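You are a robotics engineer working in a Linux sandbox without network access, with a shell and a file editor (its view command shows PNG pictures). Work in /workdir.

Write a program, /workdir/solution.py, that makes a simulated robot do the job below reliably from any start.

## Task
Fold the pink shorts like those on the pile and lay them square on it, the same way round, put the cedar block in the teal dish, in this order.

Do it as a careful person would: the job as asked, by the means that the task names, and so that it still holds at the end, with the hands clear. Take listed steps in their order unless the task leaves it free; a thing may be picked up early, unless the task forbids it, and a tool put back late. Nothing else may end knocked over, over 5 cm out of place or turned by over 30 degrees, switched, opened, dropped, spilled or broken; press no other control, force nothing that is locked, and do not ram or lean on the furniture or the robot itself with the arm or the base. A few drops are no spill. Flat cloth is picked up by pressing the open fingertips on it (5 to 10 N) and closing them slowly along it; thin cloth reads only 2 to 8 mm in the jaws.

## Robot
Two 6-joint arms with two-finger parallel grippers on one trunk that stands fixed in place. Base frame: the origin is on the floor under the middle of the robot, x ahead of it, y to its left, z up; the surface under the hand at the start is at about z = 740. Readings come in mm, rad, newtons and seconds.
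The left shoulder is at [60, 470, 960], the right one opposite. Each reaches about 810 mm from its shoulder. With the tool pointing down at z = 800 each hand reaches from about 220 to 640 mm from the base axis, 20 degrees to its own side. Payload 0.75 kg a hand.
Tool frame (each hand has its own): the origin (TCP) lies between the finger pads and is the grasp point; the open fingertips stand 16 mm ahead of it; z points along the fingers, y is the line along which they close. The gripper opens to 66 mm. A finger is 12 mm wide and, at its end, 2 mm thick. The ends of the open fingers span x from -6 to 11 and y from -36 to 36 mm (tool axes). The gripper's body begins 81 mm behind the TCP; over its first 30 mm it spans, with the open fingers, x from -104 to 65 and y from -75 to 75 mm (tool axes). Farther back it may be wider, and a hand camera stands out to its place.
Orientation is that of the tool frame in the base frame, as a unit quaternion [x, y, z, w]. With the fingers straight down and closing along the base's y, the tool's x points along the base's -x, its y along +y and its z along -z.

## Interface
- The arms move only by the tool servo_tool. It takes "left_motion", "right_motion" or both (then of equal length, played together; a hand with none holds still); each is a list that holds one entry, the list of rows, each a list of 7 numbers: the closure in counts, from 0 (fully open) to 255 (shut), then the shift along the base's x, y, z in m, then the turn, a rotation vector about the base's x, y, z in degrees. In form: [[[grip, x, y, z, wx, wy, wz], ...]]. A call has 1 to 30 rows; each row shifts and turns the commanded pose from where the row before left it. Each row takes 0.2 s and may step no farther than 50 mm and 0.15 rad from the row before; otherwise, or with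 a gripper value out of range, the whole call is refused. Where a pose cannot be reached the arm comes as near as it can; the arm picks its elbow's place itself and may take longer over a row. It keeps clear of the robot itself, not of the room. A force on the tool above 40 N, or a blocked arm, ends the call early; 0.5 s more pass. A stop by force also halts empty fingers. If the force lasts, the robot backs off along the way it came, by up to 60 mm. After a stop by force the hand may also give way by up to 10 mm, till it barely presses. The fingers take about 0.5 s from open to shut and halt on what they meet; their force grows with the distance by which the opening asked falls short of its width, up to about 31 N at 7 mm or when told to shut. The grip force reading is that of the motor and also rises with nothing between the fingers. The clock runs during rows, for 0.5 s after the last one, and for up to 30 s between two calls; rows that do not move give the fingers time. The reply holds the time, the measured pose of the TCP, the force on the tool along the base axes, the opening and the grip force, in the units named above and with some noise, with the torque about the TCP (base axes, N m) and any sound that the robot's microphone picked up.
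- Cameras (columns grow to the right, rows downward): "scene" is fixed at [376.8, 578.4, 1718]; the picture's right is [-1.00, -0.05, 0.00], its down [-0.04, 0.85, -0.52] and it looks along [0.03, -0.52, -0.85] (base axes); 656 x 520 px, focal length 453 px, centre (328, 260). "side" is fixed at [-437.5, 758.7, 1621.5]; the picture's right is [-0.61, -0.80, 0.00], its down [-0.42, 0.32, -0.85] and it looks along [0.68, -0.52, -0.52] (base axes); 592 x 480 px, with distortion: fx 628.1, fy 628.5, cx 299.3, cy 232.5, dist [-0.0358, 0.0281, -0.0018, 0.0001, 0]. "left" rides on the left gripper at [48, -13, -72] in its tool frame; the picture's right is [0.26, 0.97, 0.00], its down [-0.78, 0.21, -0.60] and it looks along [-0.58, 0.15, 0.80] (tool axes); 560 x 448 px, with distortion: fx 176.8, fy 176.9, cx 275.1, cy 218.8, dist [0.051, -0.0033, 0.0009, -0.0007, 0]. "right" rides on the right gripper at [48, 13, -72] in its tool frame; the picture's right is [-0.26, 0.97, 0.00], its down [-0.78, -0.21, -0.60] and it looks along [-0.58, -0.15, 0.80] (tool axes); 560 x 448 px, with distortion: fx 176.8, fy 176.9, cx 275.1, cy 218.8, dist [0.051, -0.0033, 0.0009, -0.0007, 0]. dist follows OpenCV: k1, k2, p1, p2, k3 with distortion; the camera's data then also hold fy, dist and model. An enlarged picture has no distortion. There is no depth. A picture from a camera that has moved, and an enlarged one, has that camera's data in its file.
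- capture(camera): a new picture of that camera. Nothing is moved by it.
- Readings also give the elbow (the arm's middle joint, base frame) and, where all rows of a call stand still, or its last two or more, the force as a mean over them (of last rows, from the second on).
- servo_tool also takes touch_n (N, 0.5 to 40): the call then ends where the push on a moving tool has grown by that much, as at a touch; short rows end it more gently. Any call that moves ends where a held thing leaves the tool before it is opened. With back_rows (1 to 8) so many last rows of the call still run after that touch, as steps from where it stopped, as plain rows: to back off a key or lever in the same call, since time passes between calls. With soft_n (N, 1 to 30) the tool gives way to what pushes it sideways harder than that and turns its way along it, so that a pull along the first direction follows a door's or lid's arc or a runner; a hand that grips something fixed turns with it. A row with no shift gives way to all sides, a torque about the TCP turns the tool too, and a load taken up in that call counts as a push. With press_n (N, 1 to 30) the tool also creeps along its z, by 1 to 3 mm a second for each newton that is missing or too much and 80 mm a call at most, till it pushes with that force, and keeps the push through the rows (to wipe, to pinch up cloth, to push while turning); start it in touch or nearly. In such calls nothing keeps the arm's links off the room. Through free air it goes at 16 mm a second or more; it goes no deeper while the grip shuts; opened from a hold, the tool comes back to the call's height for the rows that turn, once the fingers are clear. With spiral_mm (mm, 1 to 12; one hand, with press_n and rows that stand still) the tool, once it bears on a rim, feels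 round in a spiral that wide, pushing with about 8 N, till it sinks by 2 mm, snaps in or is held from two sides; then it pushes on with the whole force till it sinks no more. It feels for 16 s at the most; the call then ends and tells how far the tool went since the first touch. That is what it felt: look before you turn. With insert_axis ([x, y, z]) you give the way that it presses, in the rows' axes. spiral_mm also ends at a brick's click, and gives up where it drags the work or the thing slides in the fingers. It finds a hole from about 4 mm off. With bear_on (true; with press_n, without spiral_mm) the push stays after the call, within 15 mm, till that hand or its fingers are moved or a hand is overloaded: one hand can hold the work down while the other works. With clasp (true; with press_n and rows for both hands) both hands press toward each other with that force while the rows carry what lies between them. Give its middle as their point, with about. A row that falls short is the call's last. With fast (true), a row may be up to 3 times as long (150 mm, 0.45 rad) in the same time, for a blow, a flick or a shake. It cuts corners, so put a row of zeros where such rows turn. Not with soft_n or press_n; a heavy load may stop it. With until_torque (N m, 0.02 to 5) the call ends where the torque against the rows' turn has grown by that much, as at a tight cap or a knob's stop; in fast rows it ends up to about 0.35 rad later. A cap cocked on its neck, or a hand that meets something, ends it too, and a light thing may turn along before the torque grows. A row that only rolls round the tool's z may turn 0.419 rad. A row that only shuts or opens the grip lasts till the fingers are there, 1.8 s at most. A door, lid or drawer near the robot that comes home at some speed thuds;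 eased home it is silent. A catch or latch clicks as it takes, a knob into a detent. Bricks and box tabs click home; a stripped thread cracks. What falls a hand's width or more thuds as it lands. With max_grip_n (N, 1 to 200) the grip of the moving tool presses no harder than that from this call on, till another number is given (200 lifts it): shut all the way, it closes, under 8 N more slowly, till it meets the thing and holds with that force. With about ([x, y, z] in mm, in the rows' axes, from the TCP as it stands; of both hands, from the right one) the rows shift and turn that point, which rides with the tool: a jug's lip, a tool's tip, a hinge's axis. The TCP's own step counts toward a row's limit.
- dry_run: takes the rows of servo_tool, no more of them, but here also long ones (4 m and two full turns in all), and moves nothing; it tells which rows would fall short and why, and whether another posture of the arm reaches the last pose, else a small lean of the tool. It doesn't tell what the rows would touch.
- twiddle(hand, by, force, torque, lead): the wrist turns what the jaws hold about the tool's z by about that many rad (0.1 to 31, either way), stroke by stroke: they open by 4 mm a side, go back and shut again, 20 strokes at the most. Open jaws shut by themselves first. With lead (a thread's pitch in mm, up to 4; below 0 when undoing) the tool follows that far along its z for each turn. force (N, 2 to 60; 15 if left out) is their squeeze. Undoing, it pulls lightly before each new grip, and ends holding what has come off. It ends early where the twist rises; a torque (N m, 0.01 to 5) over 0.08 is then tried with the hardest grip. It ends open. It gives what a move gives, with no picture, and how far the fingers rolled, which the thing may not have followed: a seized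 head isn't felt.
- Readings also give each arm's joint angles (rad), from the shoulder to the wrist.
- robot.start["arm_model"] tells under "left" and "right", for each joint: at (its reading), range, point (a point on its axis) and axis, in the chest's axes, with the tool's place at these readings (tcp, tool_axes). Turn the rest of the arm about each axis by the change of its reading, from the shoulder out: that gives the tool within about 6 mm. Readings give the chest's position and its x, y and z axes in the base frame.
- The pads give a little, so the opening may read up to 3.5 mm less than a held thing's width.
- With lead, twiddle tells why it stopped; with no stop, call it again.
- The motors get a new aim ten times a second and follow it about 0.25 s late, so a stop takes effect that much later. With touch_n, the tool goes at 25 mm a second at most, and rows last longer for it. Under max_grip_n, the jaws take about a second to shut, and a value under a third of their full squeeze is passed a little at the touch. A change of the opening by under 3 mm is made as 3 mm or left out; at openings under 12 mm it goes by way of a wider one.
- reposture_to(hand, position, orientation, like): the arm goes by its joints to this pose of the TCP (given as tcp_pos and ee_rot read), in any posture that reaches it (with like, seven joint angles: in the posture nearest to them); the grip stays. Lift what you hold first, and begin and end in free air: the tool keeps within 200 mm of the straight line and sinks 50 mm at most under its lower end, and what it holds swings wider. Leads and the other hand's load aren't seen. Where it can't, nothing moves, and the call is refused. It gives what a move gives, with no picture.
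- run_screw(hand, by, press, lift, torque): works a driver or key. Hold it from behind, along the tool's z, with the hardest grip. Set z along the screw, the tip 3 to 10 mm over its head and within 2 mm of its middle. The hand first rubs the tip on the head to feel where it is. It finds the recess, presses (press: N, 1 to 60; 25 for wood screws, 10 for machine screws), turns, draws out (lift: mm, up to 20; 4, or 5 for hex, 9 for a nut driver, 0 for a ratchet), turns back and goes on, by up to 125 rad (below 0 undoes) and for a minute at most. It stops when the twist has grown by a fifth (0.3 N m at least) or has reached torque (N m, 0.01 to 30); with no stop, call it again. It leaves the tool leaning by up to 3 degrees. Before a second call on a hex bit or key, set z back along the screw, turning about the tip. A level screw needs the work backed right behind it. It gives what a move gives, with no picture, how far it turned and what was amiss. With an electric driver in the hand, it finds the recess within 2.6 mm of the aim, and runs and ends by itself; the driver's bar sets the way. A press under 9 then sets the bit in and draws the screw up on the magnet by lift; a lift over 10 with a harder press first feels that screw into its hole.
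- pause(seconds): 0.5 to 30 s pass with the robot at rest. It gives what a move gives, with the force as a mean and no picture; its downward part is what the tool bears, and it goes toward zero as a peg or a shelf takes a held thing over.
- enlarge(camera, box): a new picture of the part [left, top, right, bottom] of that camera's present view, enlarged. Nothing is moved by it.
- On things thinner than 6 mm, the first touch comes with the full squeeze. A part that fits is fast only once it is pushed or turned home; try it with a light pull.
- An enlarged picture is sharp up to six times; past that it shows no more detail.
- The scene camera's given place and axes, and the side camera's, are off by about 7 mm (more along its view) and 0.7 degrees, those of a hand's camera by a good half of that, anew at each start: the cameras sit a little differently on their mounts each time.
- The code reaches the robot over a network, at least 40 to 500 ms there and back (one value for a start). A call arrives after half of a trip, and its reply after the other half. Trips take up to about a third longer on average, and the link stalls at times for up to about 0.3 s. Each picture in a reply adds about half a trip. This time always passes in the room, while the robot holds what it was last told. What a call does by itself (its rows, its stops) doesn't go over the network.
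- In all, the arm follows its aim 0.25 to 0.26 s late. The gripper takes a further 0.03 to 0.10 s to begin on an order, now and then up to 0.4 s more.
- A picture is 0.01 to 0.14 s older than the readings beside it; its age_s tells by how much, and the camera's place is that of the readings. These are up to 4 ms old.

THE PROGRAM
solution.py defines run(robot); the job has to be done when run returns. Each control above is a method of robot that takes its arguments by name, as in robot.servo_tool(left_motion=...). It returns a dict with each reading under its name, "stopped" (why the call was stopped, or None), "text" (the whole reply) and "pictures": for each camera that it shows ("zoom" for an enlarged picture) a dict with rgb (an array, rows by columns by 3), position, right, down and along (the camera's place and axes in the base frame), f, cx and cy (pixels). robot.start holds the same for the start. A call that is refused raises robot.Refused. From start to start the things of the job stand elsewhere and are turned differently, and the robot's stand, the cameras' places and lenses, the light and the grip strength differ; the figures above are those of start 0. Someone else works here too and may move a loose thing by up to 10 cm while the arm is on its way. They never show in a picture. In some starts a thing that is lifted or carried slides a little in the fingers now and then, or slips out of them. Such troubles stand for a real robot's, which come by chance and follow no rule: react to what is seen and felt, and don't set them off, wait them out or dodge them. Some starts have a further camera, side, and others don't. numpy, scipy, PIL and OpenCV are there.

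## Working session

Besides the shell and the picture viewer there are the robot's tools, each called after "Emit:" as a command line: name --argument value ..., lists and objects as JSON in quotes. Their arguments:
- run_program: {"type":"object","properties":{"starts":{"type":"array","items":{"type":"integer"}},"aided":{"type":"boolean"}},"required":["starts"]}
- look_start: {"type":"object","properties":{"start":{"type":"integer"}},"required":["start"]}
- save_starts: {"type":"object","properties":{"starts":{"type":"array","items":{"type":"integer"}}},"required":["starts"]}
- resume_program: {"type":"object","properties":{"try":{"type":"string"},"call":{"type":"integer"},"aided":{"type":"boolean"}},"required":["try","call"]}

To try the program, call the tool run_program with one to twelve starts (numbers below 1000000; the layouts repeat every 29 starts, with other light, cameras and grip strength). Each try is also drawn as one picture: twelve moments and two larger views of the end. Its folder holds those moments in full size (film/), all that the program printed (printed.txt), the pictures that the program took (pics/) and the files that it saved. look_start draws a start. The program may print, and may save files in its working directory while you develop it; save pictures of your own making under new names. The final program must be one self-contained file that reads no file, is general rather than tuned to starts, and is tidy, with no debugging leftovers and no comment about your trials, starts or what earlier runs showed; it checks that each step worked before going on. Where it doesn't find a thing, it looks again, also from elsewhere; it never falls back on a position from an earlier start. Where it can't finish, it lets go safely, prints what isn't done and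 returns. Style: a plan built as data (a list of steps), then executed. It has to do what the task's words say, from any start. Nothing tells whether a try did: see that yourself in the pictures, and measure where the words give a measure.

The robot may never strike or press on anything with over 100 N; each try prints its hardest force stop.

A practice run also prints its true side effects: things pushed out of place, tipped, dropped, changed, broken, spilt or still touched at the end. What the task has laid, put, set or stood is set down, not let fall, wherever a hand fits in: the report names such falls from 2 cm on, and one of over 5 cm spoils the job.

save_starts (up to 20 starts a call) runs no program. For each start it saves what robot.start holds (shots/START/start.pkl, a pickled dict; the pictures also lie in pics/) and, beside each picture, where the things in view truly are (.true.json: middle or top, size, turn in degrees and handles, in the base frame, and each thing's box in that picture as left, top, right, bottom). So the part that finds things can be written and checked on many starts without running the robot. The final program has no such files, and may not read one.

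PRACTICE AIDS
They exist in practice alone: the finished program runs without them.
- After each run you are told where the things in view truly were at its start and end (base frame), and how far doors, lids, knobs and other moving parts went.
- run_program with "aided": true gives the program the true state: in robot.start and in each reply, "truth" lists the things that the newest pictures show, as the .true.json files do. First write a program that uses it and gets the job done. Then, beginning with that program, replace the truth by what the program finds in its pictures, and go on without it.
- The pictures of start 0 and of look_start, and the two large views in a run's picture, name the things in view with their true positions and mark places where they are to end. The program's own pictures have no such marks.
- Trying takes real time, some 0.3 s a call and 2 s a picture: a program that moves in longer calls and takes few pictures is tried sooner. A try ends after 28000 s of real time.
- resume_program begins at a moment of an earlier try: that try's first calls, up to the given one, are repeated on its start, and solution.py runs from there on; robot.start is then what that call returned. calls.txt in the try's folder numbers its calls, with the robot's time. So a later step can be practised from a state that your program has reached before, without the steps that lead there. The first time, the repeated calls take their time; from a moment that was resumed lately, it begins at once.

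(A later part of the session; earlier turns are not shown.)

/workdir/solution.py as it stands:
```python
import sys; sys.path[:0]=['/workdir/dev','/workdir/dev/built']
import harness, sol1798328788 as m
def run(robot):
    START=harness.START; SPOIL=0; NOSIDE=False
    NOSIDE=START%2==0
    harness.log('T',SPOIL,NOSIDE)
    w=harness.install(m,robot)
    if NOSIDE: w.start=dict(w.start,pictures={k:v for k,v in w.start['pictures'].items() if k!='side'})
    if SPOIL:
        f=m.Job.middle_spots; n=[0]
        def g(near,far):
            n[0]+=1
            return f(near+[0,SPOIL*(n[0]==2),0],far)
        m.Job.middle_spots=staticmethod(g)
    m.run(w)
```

```bash
cd /workdir && cat dev/fin.sh dev/mk.sh && wc -l dev/p?.py && cat dev/p0.py dev/p1.py
```

```text
#!/bin/bash
# builds the self-contained solution.py
cd /workdir; python3 - <<'P'
import re
s=open('dev/p0.py').read()+''.join(open(f'dev/p{i}.py').read() for i in (1,2,3))
s=s.replace('def note(*args):\n    pass\n\n\n','').replace('def note(*args):\n    pass\n\n','\n')
s=''.join(l for l in s.splitlines(True) if not re.match(r'\s*note\(',l))
s=re.sub(r'\n{4,}','\n\n\n',s)
assert 'note(' not in s
open('solution.py','w').write(s); open('dev/final.py','w').write(s)
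P
python3 -m pyflakes solution.py 2>/dev/null; python3 -c "import solution"; wc solution.py; rm -rf __pycache__
#!/bin/bash
# builds a practice solution.py from the parts; $1 = python text that may set SPOIL / NOSIDE per START
cd /workdir; n=$(date +%s); cat dev/p1.py dev/p2.py dev/p3.py > dev/sol.py; mkdir -p dev/built; cp dev/sol.py dev/built/sol$n.py
cat > solution.py <<G
import sys; sys.path[:0]=['/workdir/dev','/workdir/dev/built']
import harness, sol$n as m
def run(robot):
    START=harness.START; SPOIL=0; NOSIDE=False
    ${1:-pass}
    harness.log('T',SPOIL,NOSIDE)
    w=harness.install(m,robot)
    if NOSIDE: w.start=dict(w.start,pictures={k:v for k,v in w.start['pictures'].items() if k!='side'})
    if SPOIL:
        f=m.Job.middle_spots; n=[0]
        def g(near,far):
            n[0]+=1
            return f(near+[0,SPOIL*(n[0]==2),0],far)
        m.Job.middle_spots=staticmethod(g)
    m.run(w)
G
python3 -c "import sys; sys.path.insert(0,'dev'); import sol"
    5 dev/p0.py
  113 dev/p1.py
  455 dev/p2.py
  644 dev/p3.py
   35 dev/po.py
   16 dev/ps.py
   13 dev/pv.py
   12 dev/pz.py
 1293 total
"""Fold the pink shorts, lay them on the pile, then put the cedar block in the teal dish.

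The shorts are folded in half along their middle line and then across. Neither hand reaches both the shorts and the
pile, so the pile is slid in front of the robot to take them, and is slid back to its place afterwards.
"""
import re
from dataclasses import dataclass
from itertools import compress

import cv2
import numpy as np
from scipy.ndimage import map_coordinates
from scipy.optimize import least_squares
from scipy.spatial.transform import Rotation as Rot

TABLE = 740.0
UP = np.array([0.0, 0.0, 1.0])


def turn(degrees, axis=UP):
    return Rot.from_rotvec(np.radians(degrees) * np.asarray(axis))


def heading(vector):
    return float(np.degrees(np.arctan2(vector[1], vector[0])))


def at_height(point, z):
    return np.array([point[0], point[1], z], float)


@dataclass
class Frame:
    """A place on the table with its own axes: u leads away from the robot, v to the left."""
    x: float
    y: float
    yaw: float

    @property
    def u(self):
        return turn(self.yaw).apply([1.0, 0.0, 0.0])

    @property
    def v(self):
        return turn(self.yaw).apply([0.0, 1.0, 0.0])

    def at(self, u, v, z=TABLE):
        return np.array([self.x, self.y, z]) + np.multiply.outer(u, self.u) + np.multiply.outer(v, self.v)

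    def local(self, point):
        return (np.asarray(point)[..., :2] - [self.x, self.y]) @ np.array([self.u[:2], self.v[:2]]).T


# ---------------------------------------------------------------- pictures

# Hues are (log red/green, log blue/green), taken against that of the bare table.
WOOD_HUE = np.array([0.13, -0.27])
HUES = {"table": (0.0, 0.0), "pink": (0.35, 0.35), "blue": (-0.32, 0.47), "teal": (-0.62, 0.26),
        "cedar": (0.37, 0.0), "yellow": (0.12, -0.6), "robot": (-0.12, 0.25)}
LABEL = {name: index for index, name in enumerate(HUES)}


class Picture:
    """A picture with every pixel sorted by hue, and the camera that took it.

    A camera's error is a turn about the pivot (a rotation vector in degrees) and a shift in mm, in the base's axes.
    """

    def __init__(self, camera, data, error, pivot=None):
        self.camera = camera
        self.place = np.array(data["position"], float)
        self.pivot = self.place if pivot is None else pivot
        self.axes = np.array([data["right"], data["down"], data["along"]], float).T
        self.focus = np.array([data["f"], data.get("fy", data["f"])])
        self.centre = np.array([data["cx"], data["cy"]])
        self.lens = data.get("dist", [0.0] * 5)
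        self.error = np.array(error, float)
        self.tones = np.log(cv2.GaussianBlur(data["rgb"].astype(np.float32), (0, 0), 0.8) + 8)
        self.labels = self.sort_pixels()

    def pixels(self, points, error=None):
        error = self.error if error is None else error
        undone = (points - self.pivot - error[3:]) @ Rot.from_rotvec(error[:3], degrees=True).as_matrix()
        local = (undone + self.pivot - self.place) @ self.axes
        x, y = np.moveaxis(local[..., :2] / np.maximum(local[..., 2:], 1.0), -1, 0)
        k1, k2, p1, p2, k3 = self.lens
        r2 = np.minimum(x * x + y * y, 5.0)
        gain = 1 + r2 * (k1 + r2 * (k2 + r2 * k3))
        bent = [x * gain + 2 * p1 * x * y + p2 * (r2 + 2 * x * x), y * gain + p1 * (r2 + 2 * y * y) + 2 * p2 * x * y]
        return np.stack(bent, -1) * self.focus + self.centre

    @staticmethod
    def sample(image, pixels, outside):
        return map_coordinates(image, [pixels[..., 1], pixels[..., 0]], order=0, cval=outside)

    def labels_at(self, pixels):
        return self.sample(self.labels, pixels, LABEL["robot"])

    def sort_pixels(self):
        red, green, blue = np.moveaxis(self.tones, -1, 0)
        hue = np.stack([red - green, blue - green], -1)
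        x, y = np.mgrid[200:800:8, -560:560:8]
        top = self.pixels(np.stack([x, y, np.full_like(x, TABLE)], -1).reshape(-1, 3))
        seen = np.stack([self.sample(plane, top, np.nan) for plane in (hue[..., 0], hue[..., 1], green)], -1)
        wood = np.append(WOOD_HUE, np.log(170.0))
        for _ in range(3):
            like = (np.linalg.norm(seen[:, :2] - wood[:2], axis=1) < 0.15) & (seen[:, 2] > wood[2] - 0.6)
            if like.sum() > 50:
                wood = np.median(seen[like], axis=0)
        apart = np.linalg.norm(hue[..., None, :] - wood[:2] - np.array(list(HUES.values())), axis=-1)
        labels = apart.argmin(-1).astype(np.uint8)
        dim = np.isin(labels, (LABEL["table"], LABEL["yellow"])) & (green < wood[2] - 0.62)
        labels[dim | (np.max([red, green, blue], axis=0) < wood[2] - 1.35)] = LABEL["robot"]
        return labels


# ---------------------------------------------------------------- finding things
```

```bash
cd /workdir && cat dev/p2.py
```

```text
@dataclass
class Shape:
    """An outline in a thing's own frame: its corners (u, v, height) run clockwise, its sides reach down to foot.

    Each bend is a function that gives the shift of the points for one unit of a further parameter, which lies about
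    give away from its usual value.
    """
    colour: str
    corners: np.ndarray
    foot: float
    yaws: range
    bends: tuple = ()
    usual: tuple = ()
    give: float = 20.0

    def __post_init__(self):
        self.corners = np.array(self.corners, float)
        self.top = TABLE + self.corners[:, 2].max()
        points, normals = [], []
        for a, b in zip(self.corners, np.roll(self.corners, -1, axis=0)):
            count = max(1, int(np.linalg.norm(b - a) / 5))
            points += [a + (b - a) * (i + 0.5) / count for i in range(count)]
            normals += [np.cross(UP, b - a) / np.hypot(*(b - a)[:2])] * count
        self.points, self.normals = np.array(points), np.array(normals)

    def place(self, pose, points):
        """Own points (u, v, height) in the base frame; pose is x, y, yaw and the amounts of the bends."""
        points = np.array(points, float)
        u, v = own = points.T[:2]
        for amount, bend in zip(pose[3:], self.bends):
            du, dv = bend(*own)
            u, v = u + amount * du, v + amount * dv
        return Frame(*pose[:3]).at(u, v) + np.multiply.outer(points.T[2], UP)

    def edges(self, pose, eye):
        """The points and normals of the silhouette as seen from eye."""
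        points, normals = self.place(pose, self.points), turn(pose[2]).apply(self.normals)
        facing = np.clip(((eye - points) * normals).sum(1) / 20, 0, 1)
        points[:, 2] += facing * (TABLE + self.foot - points[:, 2])
        return points, normals


def evidence(pictures, points, colour):
    """For each point: 1 where all cameras that see it show this colour, -1 where none does, 0 where it is hidden."""
    labels = np.array([picture.labels_at(picture.pixels(points)) for picture in pictures])
    views = (labels != LABEL["robot"]).sum(0)
    return ((2 * (labels == LABEL[colour]).sum(0) - views) / np.maximum(views, 1)).astype(np.float32)


def pink_extent(pictures, frame, us, vs, z):
    """The last of the vs up to which the strip over us is pink."""
    points = frame.at(*np.meshgrid(us, vs), z)
    return vs[np.cumsum(evidence(pictures, points, "pink").mean(1)).argmax()]


def find_slit(picture, frame):
    """How far to the left of the frame's origin a thin line runs through the cloth along u, or None."""
    us, vs = np.arange(-40.0, 41.0, 2.0), np.arange(-54.0, 55.0)
    best = (0.02, None)
    for slant in np.arange(-0.12, 0.13, 0.03):
        u, v = np.meshgrid(us, vs)
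        pixels = picture.pixels(frame.at(u, v + slant * u, TABLE + 4)).astype(np.float32)
        tones = cv2.remap(picture.tones, pixels[..., 0], pixels[..., 1], cv2.INTER_LINEAR)
        left, middle, right = tones[16:], tones[8:-8], tones[:-16]
        apart = np.linalg.norm(middle - (left + right) / 2, axis=-1) - np.linalg.norm(left - right, axis=-1) / 2
        score = np.median(apart, axis=1)
        if score.max() > best[0]:
            best = (score.max(), vs[8 + score.argmax()])
    note("slit", best[0] * 100, best[1] if best[1] is not None else 999)
    return best[1]


def rough_pose(shape, pictures, near=None):
    """The best match of the filled outline with the table seen from above, and its share of a full match."""
    size = np.linalg.norm(shape.corners[:, :2], axis=1).max()
    cell = 5.0 if size > 100 else 2.5
    x, y = np.mgrid[50:900:cell, -850:700:cell]
    seen = evidence(pictures, np.stack([x, y, np.full_like(x, shape.top)], -1), shape.colour)
    allowed = np.hypot(x - near[0], y - near[1]) < near[2] if near else x > 0
    half = int(size / cell) + 6
    bent = list(shape.usual) or [0.0] * len(shape.bends)
    best = (-2.0, None)
    for yaw in shape.yaws:
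        corners = shape.place([0, 0, yaw, *bent], shape.corners)[:, 1::-1] / cell + half
        inside = cv2.fillPoly(np.zeros((2 * half + 1,) * 2, np.float32), [corners.round().astype(np.int32)], 1)
        kernel = 2 * inside - cv2.dilate(inside, np.ones((9, 9)))
        match = cv2.filter2D(seen, -1, kernel / np.abs(kernel).sum(), borderType=cv2.BORDER_CONSTANT)
        index = np.unravel_index(np.where(allowed, match, -1).argmax(), match.shape)
        if match[index] > best[0]:
            best = (match[index], [x[index], y[index], yaw, *bent])
    return np.array(best[1]), best[0]


def edge_hits(picture, shape, pose, window):
    """For each point of the outline, the nearest pixel on its normal, within window mm, where the colour ends."""
    points, normals = shape.edges(pose, picture.place)
    origin = picture.pixels(points)
    along = picture.pixels(points + np.cross(normals, UP)) - origin
    out = along[:, ::-1] * [1, -1]
    out /= np.linalg.norm(out, axis=1, keepdims=True) + 1e-9
    outward = ((picture.pixels(points + normals) - origin) * out).sum(1)
    out *= np.sign(outward)[:, None]
    steps = np.arange(-70, 70, 0.5)
    labels = picture.labels_at(origin[:, None] + steps[:, None] * out[:, None])
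    own, hidden = labels == LABEL[shape.colour], labels == LABEL["robot"]
    ends = own[:, :-12] & own[:, 4:-8] & ~own[:, 5:-7] & ~own[:, 12:] & ~hidden[:, 12:]
    offsets = steps[4:-8] + 0.25
    away = np.where(ends, np.abs(offsets), np.inf)
    found = away.min(1) < np.maximum(window * np.abs(outward), 2.0)
    return found, (origin + offsets[away.argmin(1)][:, None] * out)[found], out[found], np.abs(outward)[found]


def fit_outline(shape, pose, pictures, doubts, windows):
    """Fit the pose and each camera's error to the edges. Returns the pose and the share of the outline that was met."""
    size, expected = len(pose), [picture.error.copy() for picture in pictures]
    spread = np.concatenate([np.repeat(doubt, 3) for doubt in doubts])
    state = np.concatenate([pose, np.zeros(len(spread))])
    loose = np.array([200.0, 200.0, 45.0] + [shape.give] * len(shape.bends))
    for window in windows:
        hits = [edge_hits(picture, shape, state[:size], window) for picture in pictures]

        def misses(guess):
            parts = [(guess[:size] - pose) / loose, guess[size:] / spread]
            for i, (picture, (found, pixels, out, scale)) in enumerate(zip(pictures, hits)):
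                points = shape.edges(guess[:size], picture.place)[0][found]
                error = expected[i] + guess[size + 6 * i:size + 6 * i + 6]
                miss = ((picture.pixels(points, error) - pixels) * out).sum(1) / np.hypot(1.0, scale * window / 5)
                parts.append(0.4 * np.sign(miss) * np.sqrt(np.log1p(miss * miss)))
            return np.concatenate(parts)

        state = least_squares(misses, state, x_scale=np.concatenate([np.ones(size), spread]), max_nfev=12).x
        for i, picture in enumerate(pictures):
            picture.error = expected[i] + state[size + 6 * i:size + 6 * i + 6]
    return state[:size], np.any([hit[0] for hit in hits], axis=0).mean()


def raised(corners, height):
    return np.column_stack([corners, np.broadcast_to(height, len(corners))])


def rectangle(length, width, height):
    return raised(np.array([(-1, -1), (-1, 1), (1, 1), (1, -1)]) * [length / 2, width / 2], height)


# The shorts' frame has its origin in the middle of the waistband; the legs lie toward -u.
LENGTH = 480.0
LEFT_HALF = np.array([(0, 36), (0, 317), (172, 301), (192, 286), (220, 285), (262, 277), (325, 258), (398, 224),
                      (441, 199), (480, 197)], float) - [LENGTH, 0]
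RIGHT_HALF = LEFT_HALF[::-1] * [1, -1]
CROTCH = np.array([(160, -20), (176, -16), (187, -9), (192, 0), (187, 9), (176, 16), (160, 20)], float) - [LENGTH, 0]
FLAT = raised(np.vstack([LEFT_HALF, RIGHT_HALF, CROTCH]), 5)

SHORTS = Shape("pink", FLAT, 3, range(-30, 31, 3))
JOINED = Shape("pink", raised(np.vstack([LEFT_HALF, RIGHT_HALF]), 5), 3, range(-30, 31, 3),
               usual=(42, 9, 0, -7), give=3.5, bends=(
    lambda u, v: (-np.abs(v) / LENGTH, np.sign(v) * u / LENGTH),       # the halves swing in about the waistband
    lambda u, v: (0 * u, np.sign(v) * np.minimum(u / 192 + 1.5, 0)),   # the legs shear inward
    lambda u, v: (0 * u, (u / LENGTH) ** 2),                           # the whole is bowed sideways
    lambda u, v: (v / 317, 0 * u)))                                    # one half lies ahead of the other
HALVED = Shape("pink", raised(np.vstack([RIGHT_HALF[:-1], [(-LENGTH, -30), (0, 0)]]), 16), 3, range(-30, 31, 3),
               usual=(-7, -11, -26, -2), bends=(
    lambda u, v: (0 * u, (v > -35) * (1 + u / LENGTH)),                # the fold's edge at the waistband
    lambda u, v: (0 * u, (v > -35) * -u / LENGTH),                     # and at the hem
    lambda u, v: ((u / LENGTH + 0.5) * (1 + v / 250), 0 * u),          # the length along the fold
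    lambda u, v: ((u / LENGTH + 0.5) * -v / 250, 0 * u)))              # and along the side seam
PILE_SIZE, PILE_TOP = np.array([278.0, 317.0]), TABLE + 32
PILE = Shape("blue", [(-135, -120, 28), (-135, 152, 32), (134, 152, 32), (134, -36, 32), (95, -39, 30), (63, -58, 26),
                      (63, -135, 20), (50, -138, 20), (50, -151, 18), (-67, -137, 20)], 17, range(-30, 31, 3))
BLOCK = Shape("cedar", rectangle(55, 36, 22), 0, range(-90, 90, 6))
DISH = Shape("teal", rectangle(108, 108, 22), 12, range(-45, 45, 6))


# ---------------------------------------------------------------- arms

LEFT, RIGHT = HANDS = ("left", "right")
SHOULDER = {LEFT: np.array([60.0, 470.0, 960.0]), RIGHT: np.array([60.0, -470.0, 960.0])}
UPPER_ARM, FOREARM, WRIST_TO_TIP, TCP_TO_TIP, OPEN = 305.8, 300.0, 215.7, 16.0, 66.0


def attitude(yaw=0.0, lean=0.0):
    """Fingers down and closing across the heading yaw, their tips leaning toward it."""
    return turn(yaw) * turn(-lean, [0.0, 1.0, 0.0]) * Rot.from_quat([0, 1, 0, 0])


def posture(hand, tip, along):
    """The elbow and the wrist, from the shoulder, and the directions of the forearm and of the elbow's hinge."""
    wrist = tip - WRIST_TO_TIP * along - SHOULDER[hand]
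    span, swing = np.linalg.norm(wrist, axis=-1), np.arctan2(wrist[..., 1], wrist[..., 0])
    spread = np.clip((UPPER_ARM ** 2 + span ** 2 - FOREARM ** 2) / (2 * UPPER_ARM * span), -1, 1)
    drop = np.arccos(wrist[..., 2] / span) - np.arccos(spread)
    elbow = UPPER_ARM * np.stack([np.sin(drop) * np.cos(swing), np.sin(drop) * np.sin(swing), np.cos(drop)], -1)
    forearm = (wrist - elbow) / np.linalg.norm(wrist - elbow, axis=-1, keepdims=True)
    return elbow, wrist, forearm, np.stack([-np.sin(swing), np.cos(swing), 0 * swing], -1)


def joint_effects(hand, tip, tool):
    """The turn (degrees) and the shift (mm) of the fingertips for one degree of each joint, as columns."""
    along = tool.apply(UP)
    elbow, wrist, forearm, side = posture(hand, tip, along)
    hinge = np.cross(forearm, along)
    axes = np.array([UP, side, side, forearm, hinge / (np.linalg.norm(hinge) + 1e-6), along])
    levers = tip - SHOULDER[hand] - np.array([0 * UP, 0 * UP, elbow, wrist, wrist, wrist])
    return np.hstack([axes, np.radians(np.cross(axes, levers))]).T


def room(hand, tip, tools):
    """How far, in mm or their like, the arm stays from its limits for each tool attitude (as matrices).

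    A nearly straight wrist counts as a limit, as it may flip over.
    """
    def dot(a, b):
        return (a * b).sum(-1)

    along = tools[..., 2]
    elbow, wrist, forearm, side = posture(hand, tip, along)
    drop = np.arccos(np.clip(elbow[..., 2] / UPPER_ARM, -1, 1))
    bend = np.arccos(np.clip(dot(forearm, along), -1, 1))
    twist = np.arctan2(dot(along, side), dot(along, np.cross(side, forearm)))
    hinge = np.cross(forearm, along)
    roll = np.arctan2(dot(np.cross(hinge, tools[..., 1]), along), dot(hinge, tools[..., 1]))
    return np.min([585 - np.linalg.norm(wrist, axis=-1), (1.4 - drop) * 300, (2.1 - bend) * 200, (bend - 0.27) * 200,
                   (1.9 - np.abs(twist)) * 100, (2.9 - np.abs(roll)) * 100], axis=0)


def within_reach(hand, tip, tool, cheap, dear, ratio=3.0, limits=(60, 45)):
    """The attitude tool, turned as little as it takes to reach tip: rather about the axis cheap than about dear."""
    a, b = np.mgrid[-limits[0]:limits[0] + 1:2.0, -limits[1]:limits[1] + 1:1.5].reshape(2, -1)
    tools = Rot.from_rotvec(np.outer(b, dear), degrees=True) * Rot.from_rotvec(np.outer(a, cheap), degrees=True) * tool
    lack = np.maximum(0, 8 - room(hand, tip, tools.as_matrix()))
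    return tools[np.argmin(np.hypot(a, ratio * b) + 10 * lack)]


def reachable(hand, tip, tool):
    return tip, within_reach(hand, tip, tool, np.array([1.0, 0, 0]), np.array([0, 1.0, 0]), ratio=1.0)


class Arms:
    """Moves the fingertips. A waypoint maps hands to (tip, attitude) or (tip, attitude, opening).

    A hand lies off its read pose by an error (a turn and a shift): what the offsets of its joints bring about in that
    posture, and a rest that its camera has shown at the last sighting.
    """

    def __init__(self, robot):
        self.robot, self.reading = robot, robot.start
        self.offsets = {hand: np.zeros(6) for hand in HANDS}
        self.rest = {hand: np.zeros(6) for hand in HANDS}
        self.opening = {hand: OPEN for hand in HANDS}
        self.sent = {hand: self.read(hand) for hand in HANDS}

    def read(self, hand):
        tool = Rot.from_quat(self.reading[hand + "_ee_rot"])
        return self.reading[hand + "_tcp_pos"] + tool.apply(TCP_TO_TIP * UP), tool

    def calibrate(self, hand, error):
        """Find the joints' offsets: the wrist's are large, and the others make up for them in front of the robot."""
        ahead = joint_effects(hand, np.array([400, 200 * np.sign(SHOULDER[hand][1]), TABLE]), attitude())[3:]
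        basis = np.vstack([-np.linalg.solve(ahead[:, :3], ahead[:, 3:]), np.eye(3)])
        weights = 1 / np.repeat([0.6, 5.0], 3)
        effects = weights[:, None] * joint_effects(hand, *self.read(hand)) @ basis
        self.offsets[hand] = basis @ np.linalg.solve(effects.T @ effects + np.eye(3) / 2.3 ** 2, effects.T @ (weights * error))

    def joint_error(self, hand, pose=None):
        return joint_effects(hand, *(pose or self.read(hand))) @ self.offsets[hand]

    def true(self, hand, pose):
        error = self.joint_error(hand, pose) + self.rest[hand]
        return pose[0] + error[3:], Rot.from_rotvec(error[:3], degrees=True) * pose[1]

    def as_read(self, hand, tip, tool):
        pose = (tip, tool)
        for _ in range(4):
            true_tip, true_tool = self.true(hand, pose)
            pose = (pose[0] + tip - true_tip, pose[1] * true_tool.inv() * tool)
        return pose

    def tip(self, hand):
        return self.true(hand, self.read(hand))[0]

    def aim(self, hand):
        return self.true(hand, self.sent[hand])

    def width(self, hand):
        return self.reading[hand + "_grip_width"]

    def shifted(self, hands, shift):
        return {hand: (self.aim(hand)[0] + shift, self.aim(hand)[1]) for hand in hands}

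    def lifted(self, hands, shift):
        return {hand: reachable(hand, *point) for hand, point in self.shifted(hands, shift).items()}

    def holding(self, hands, least=1.0):
        return all(self.width(hand) > least for hand in hands)

    def states(self, way, step):
        """The commanded tip, attitude and opening of each hand, row by row."""
        now = {hand: (*self.sent[hand], self.opening[hand]) for hand in HANDS if any(hand in point for point in way)}
        for point in way:
            goal = {**now, **{hand: (*point[hand], now[hand][2])[:3] for hand in point}}
            turns = {hand: (goal[hand][1] * now[hand][1].inv()).as_rotvec() for hand in now}
            count = int(np.ceil(max(1, *(np.linalg.norm(goal[hand][0] - now[hand][0]) / step for hand in now),
                                    *(np.linalg.norm(turns[hand]) / 0.14 for hand in now))))
            for share in np.arange(1, count + 1) / count:
                yield {hand: (tip + share * (goal[hand][0] - tip), Rot.from_rotvec(share * turns[hand]) * tool,
                              opening + share * (goal[hand][2] - opening)) for hand, (tip, tool, opening) in now.items()}
            now = goal

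    def rows(self, states):
        """The arguments of servo_tool that lead through these states."""
        rows = {hand: [] for hand in states[0]}
        for state in states:
            for hand, (tip, tool, opening) in state.items():
                last_tip, last_tool = self.sent[hand]
                shift = tip - last_tip - tool.apply(TCP_TO_TIP * UP) + last_tool.apply(TCP_TO_TIP * UP)
                rows[hand].append([float(np.clip(255 * (1 - opening / OPEN), 0, 255)), *(shift / 1000).tolist(),
                                   *(tool * last_tool.inv()).as_rotvec(degrees=True).tolist()])
                self.sent[hand] = (tip, tool)
        return {hand + "_motion": [rows[hand]] for hand in rows}

    def move(self, *way, step=46.0, **options):
        """Go through the waypoints. Returns whether the hands got to the last one."""
        way = [{hand: (*self.as_read(hand, tip, tool), *opening) for hand, (tip, tool, *opening) in point.items()} for point in way]
        missed = 0.0
        while way and missed < 20:
            states = list(self.states(way, step))
            self.reading = self.robot.servo_tool(**self.rows(states[:30]), **options)
            short = re.findall(r"(left|right) hand out of reach.*?row (\d+).*?short by ([\d.]+) mm and ([\d.]+)", self.reading["text"])
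            done = int(short[0][1]) if short else min(30, len(states))
            for hand, (tip, tool, opening) in states[done - 1].items():
                self.sent[hand], self.opening[hand] = (tip, tool), opening
            if self.reading["stopped"]:
                self.sent.update({hand: self.read(hand) for hand in states[0]})
                return False
            for hand, _, gap, angle in short:       # the command stays where the arm could get to
                (tip, tool), (read_tip, read_tool) = self.sent[hand], self.read(hand)
                share = min(1.0, float(gap) / (np.linalg.norm(read_tip - tip) + 1e-6))
                self.sent[hand] = (tip + share * (read_tip - tip), read_tool if float(angle) else tool)
                missed += float(gap) + 100 * float(angle)
            way = states[done:]
        return missed < 20

    def travel(self, point):
        """Go to a waypoint in free air; a wound-up arm that can't is first brought back into its starting posture."""
        start = self.robot.start
        if self.move(point):
            return True
        for hand in point:
            if np.linalg.norm(self.tip(hand) - point[hand][0]) > 35:
                self.reading = self.robot.reposture_to(hand=hand, position=start[hand + "_tcp_pos"],
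                                                       orientation=start[hand + "_ee_rot"], like=start[hand + "_joint angles"])
                self.sent[hand] = self.read(hand)
        return self.move(point)

    def grip(self, hands, opening, **options):
        return self.move({hand: (*self.aim(hand), opening) for hand in hands}, **options)

    def settle(self, point):
        """Take out most of what the soft joints trail sideways behind this waypoint; returns it so corrected."""
        return {hand: (tip + 0.8 * (tip - self.tip(hand)) * [1, 1, 0], *rest) for hand, (tip, *rest) in point.items()}

    def press(self, spots, depth):
        """Come down on the spots (waypoints for the fingertips) till the soft joints have given way by depth."""
        def above(point, height):
            return {hand: (tip + (height + heel(tool)) * UP, tool, *rest) for hand, (tip, tool, *rest) in point.items()}

        def heel(tool):
            return max(tool.apply([-11.0, 0.0, 0.0])[2], tool.apply([6.0, 0.0, 0.0])[2])

        if not self.move(above(spots, 50), above(spots, 12)):
            return False
        depths = {hand: depth + np.clip(self.tip(hand)[2] - self.aim(hand)[0][2] - 4, 0, 6) for hand in spots}
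        spots = self.settle(spots)
        self.move(above(spots, 3), above(spots, -depth / 2), above(spots, -depth))
        for _ in range(3):
            lacks = {hand: depths[hand] + self.aim(hand)[0][2] - self.tip(hand)[2] for hand in spots}
            if max(lacks.values()) < 1.5:
                break
            self.move({hand: self.shifted([hand], -min(lack + 1, 7) * UP)[hand] for hand, lack in lacks.items() if lack > 0})
        return all(self.tip(hand)[2] < spots[hand][0][2] + 22 for hand in spots)

    def pinch(self, spots, depth, first=OPEN):
        """Gather flat cloth between the fingers; a part stroke to the opening first deepens the catch."""
        if not self.press(spots, depth):
            return False
        note("snap", "pressed")
        if first < OPEN:
            down, up = self.shifted(spots, 0), self.shifted(spots, 40 * UP)
            self.grip(spots, first)
            self.move(up, step=25)
            self.move({hand: (*up[hand], OPEN) for hand in spots})
            self.move(down, step=15)
        self.grip(spots, 0.0, max_grip_n=28)
        note("snap", "shut")
        return True


class Eyes:
    """Finds things. The first survey learns each camera's error; each later one tells where the fingertips truly are."""

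    def __init__(self, robot, arms):
        self.robot, self.arms = robot, arms
        self.fixed = [camera for camera in ("scene", "side") if camera in robot.start["pictures"]]
        self.errors = {camera: np.zeros(6) for camera in (*HANDS, *self.fixed)}
        self.pictures = []

    def picture(self, camera):
        data = self.robot.capture(camera=camera)["pictures"][camera]
        if camera in self.fixed:
            return Picture(camera, data, self.errors[camera])
        return Picture(camera, data, self.errors[camera] + self.arms.joint_error(camera), self.arms.read(camera)[0])

    def look(self, hands):
        return [self.picture(camera) for camera in (*hands, *self.fixed)]

    def calibrate(self, shape):
        pictures = self.look(HANDS)
        doubts = [(3.0, 5.0) if picture.camera in HANDS else (0.5, 5.0) for picture in pictures]
        pose, share = fit_outline(shape, rough_pose(shape, pictures)[0], pictures, doubts, (45, 30, 18, 10, 7))
        if share < 0.7:
            return None
        self.errors = {picture.camera: picture.error for picture in pictures}
        for hand in HANDS:
            self.arms.calibrate(hand, self.errors[hand])
            self.errors[hand] = self.errors[hand] - self.arms.joint_error(hand)
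        self.correct_hands(pictures)
        return pose

    def correct_hands(self, pictures):
        """What a hand's camera shows beyond the joints' offsets holds for that hand till the next sighting."""
        seen = {picture.camera: picture.error for picture in pictures}
        for hand in HANDS:
            self.arms.rest[hand] = (seen[hand] - self.arms.joint_error(hand)) * [1, 1, 1, 1, 1, 0] if hand in seen else np.zeros(6)

    def find(self, shape, pictures, near=None, least=0.5):
        """The pose of the shape in these pictures, or None."""
        pose, match = rough_pose(shape, pictures, near)
        doubts = [(0.7, 3.0) if picture.camera in HANDS else (0.1, 1.0) for picture in pictures]
        windows = (40, 25, 14, 8) if shape.colour == "pink" else (20, 12, 7)
        pose, share = fit_outline(shape, pose, pictures, doubts, windows)
        note("find", shape, pose, match, share, pictures)
        return pose if match > 0.2 and share >= least else None

    def sight(self, shape, hands, near=None, least=0.5):
        """Find the shape, and learn from it where these hands truly are in their present posture."""
        self.pictures = self.look(hands)
        pose = self.find(shape, self.pictures, near, least)
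        if pose is not None:
            self.correct_hands(self.pictures)
        return pose


def note(*args):
    pass
```

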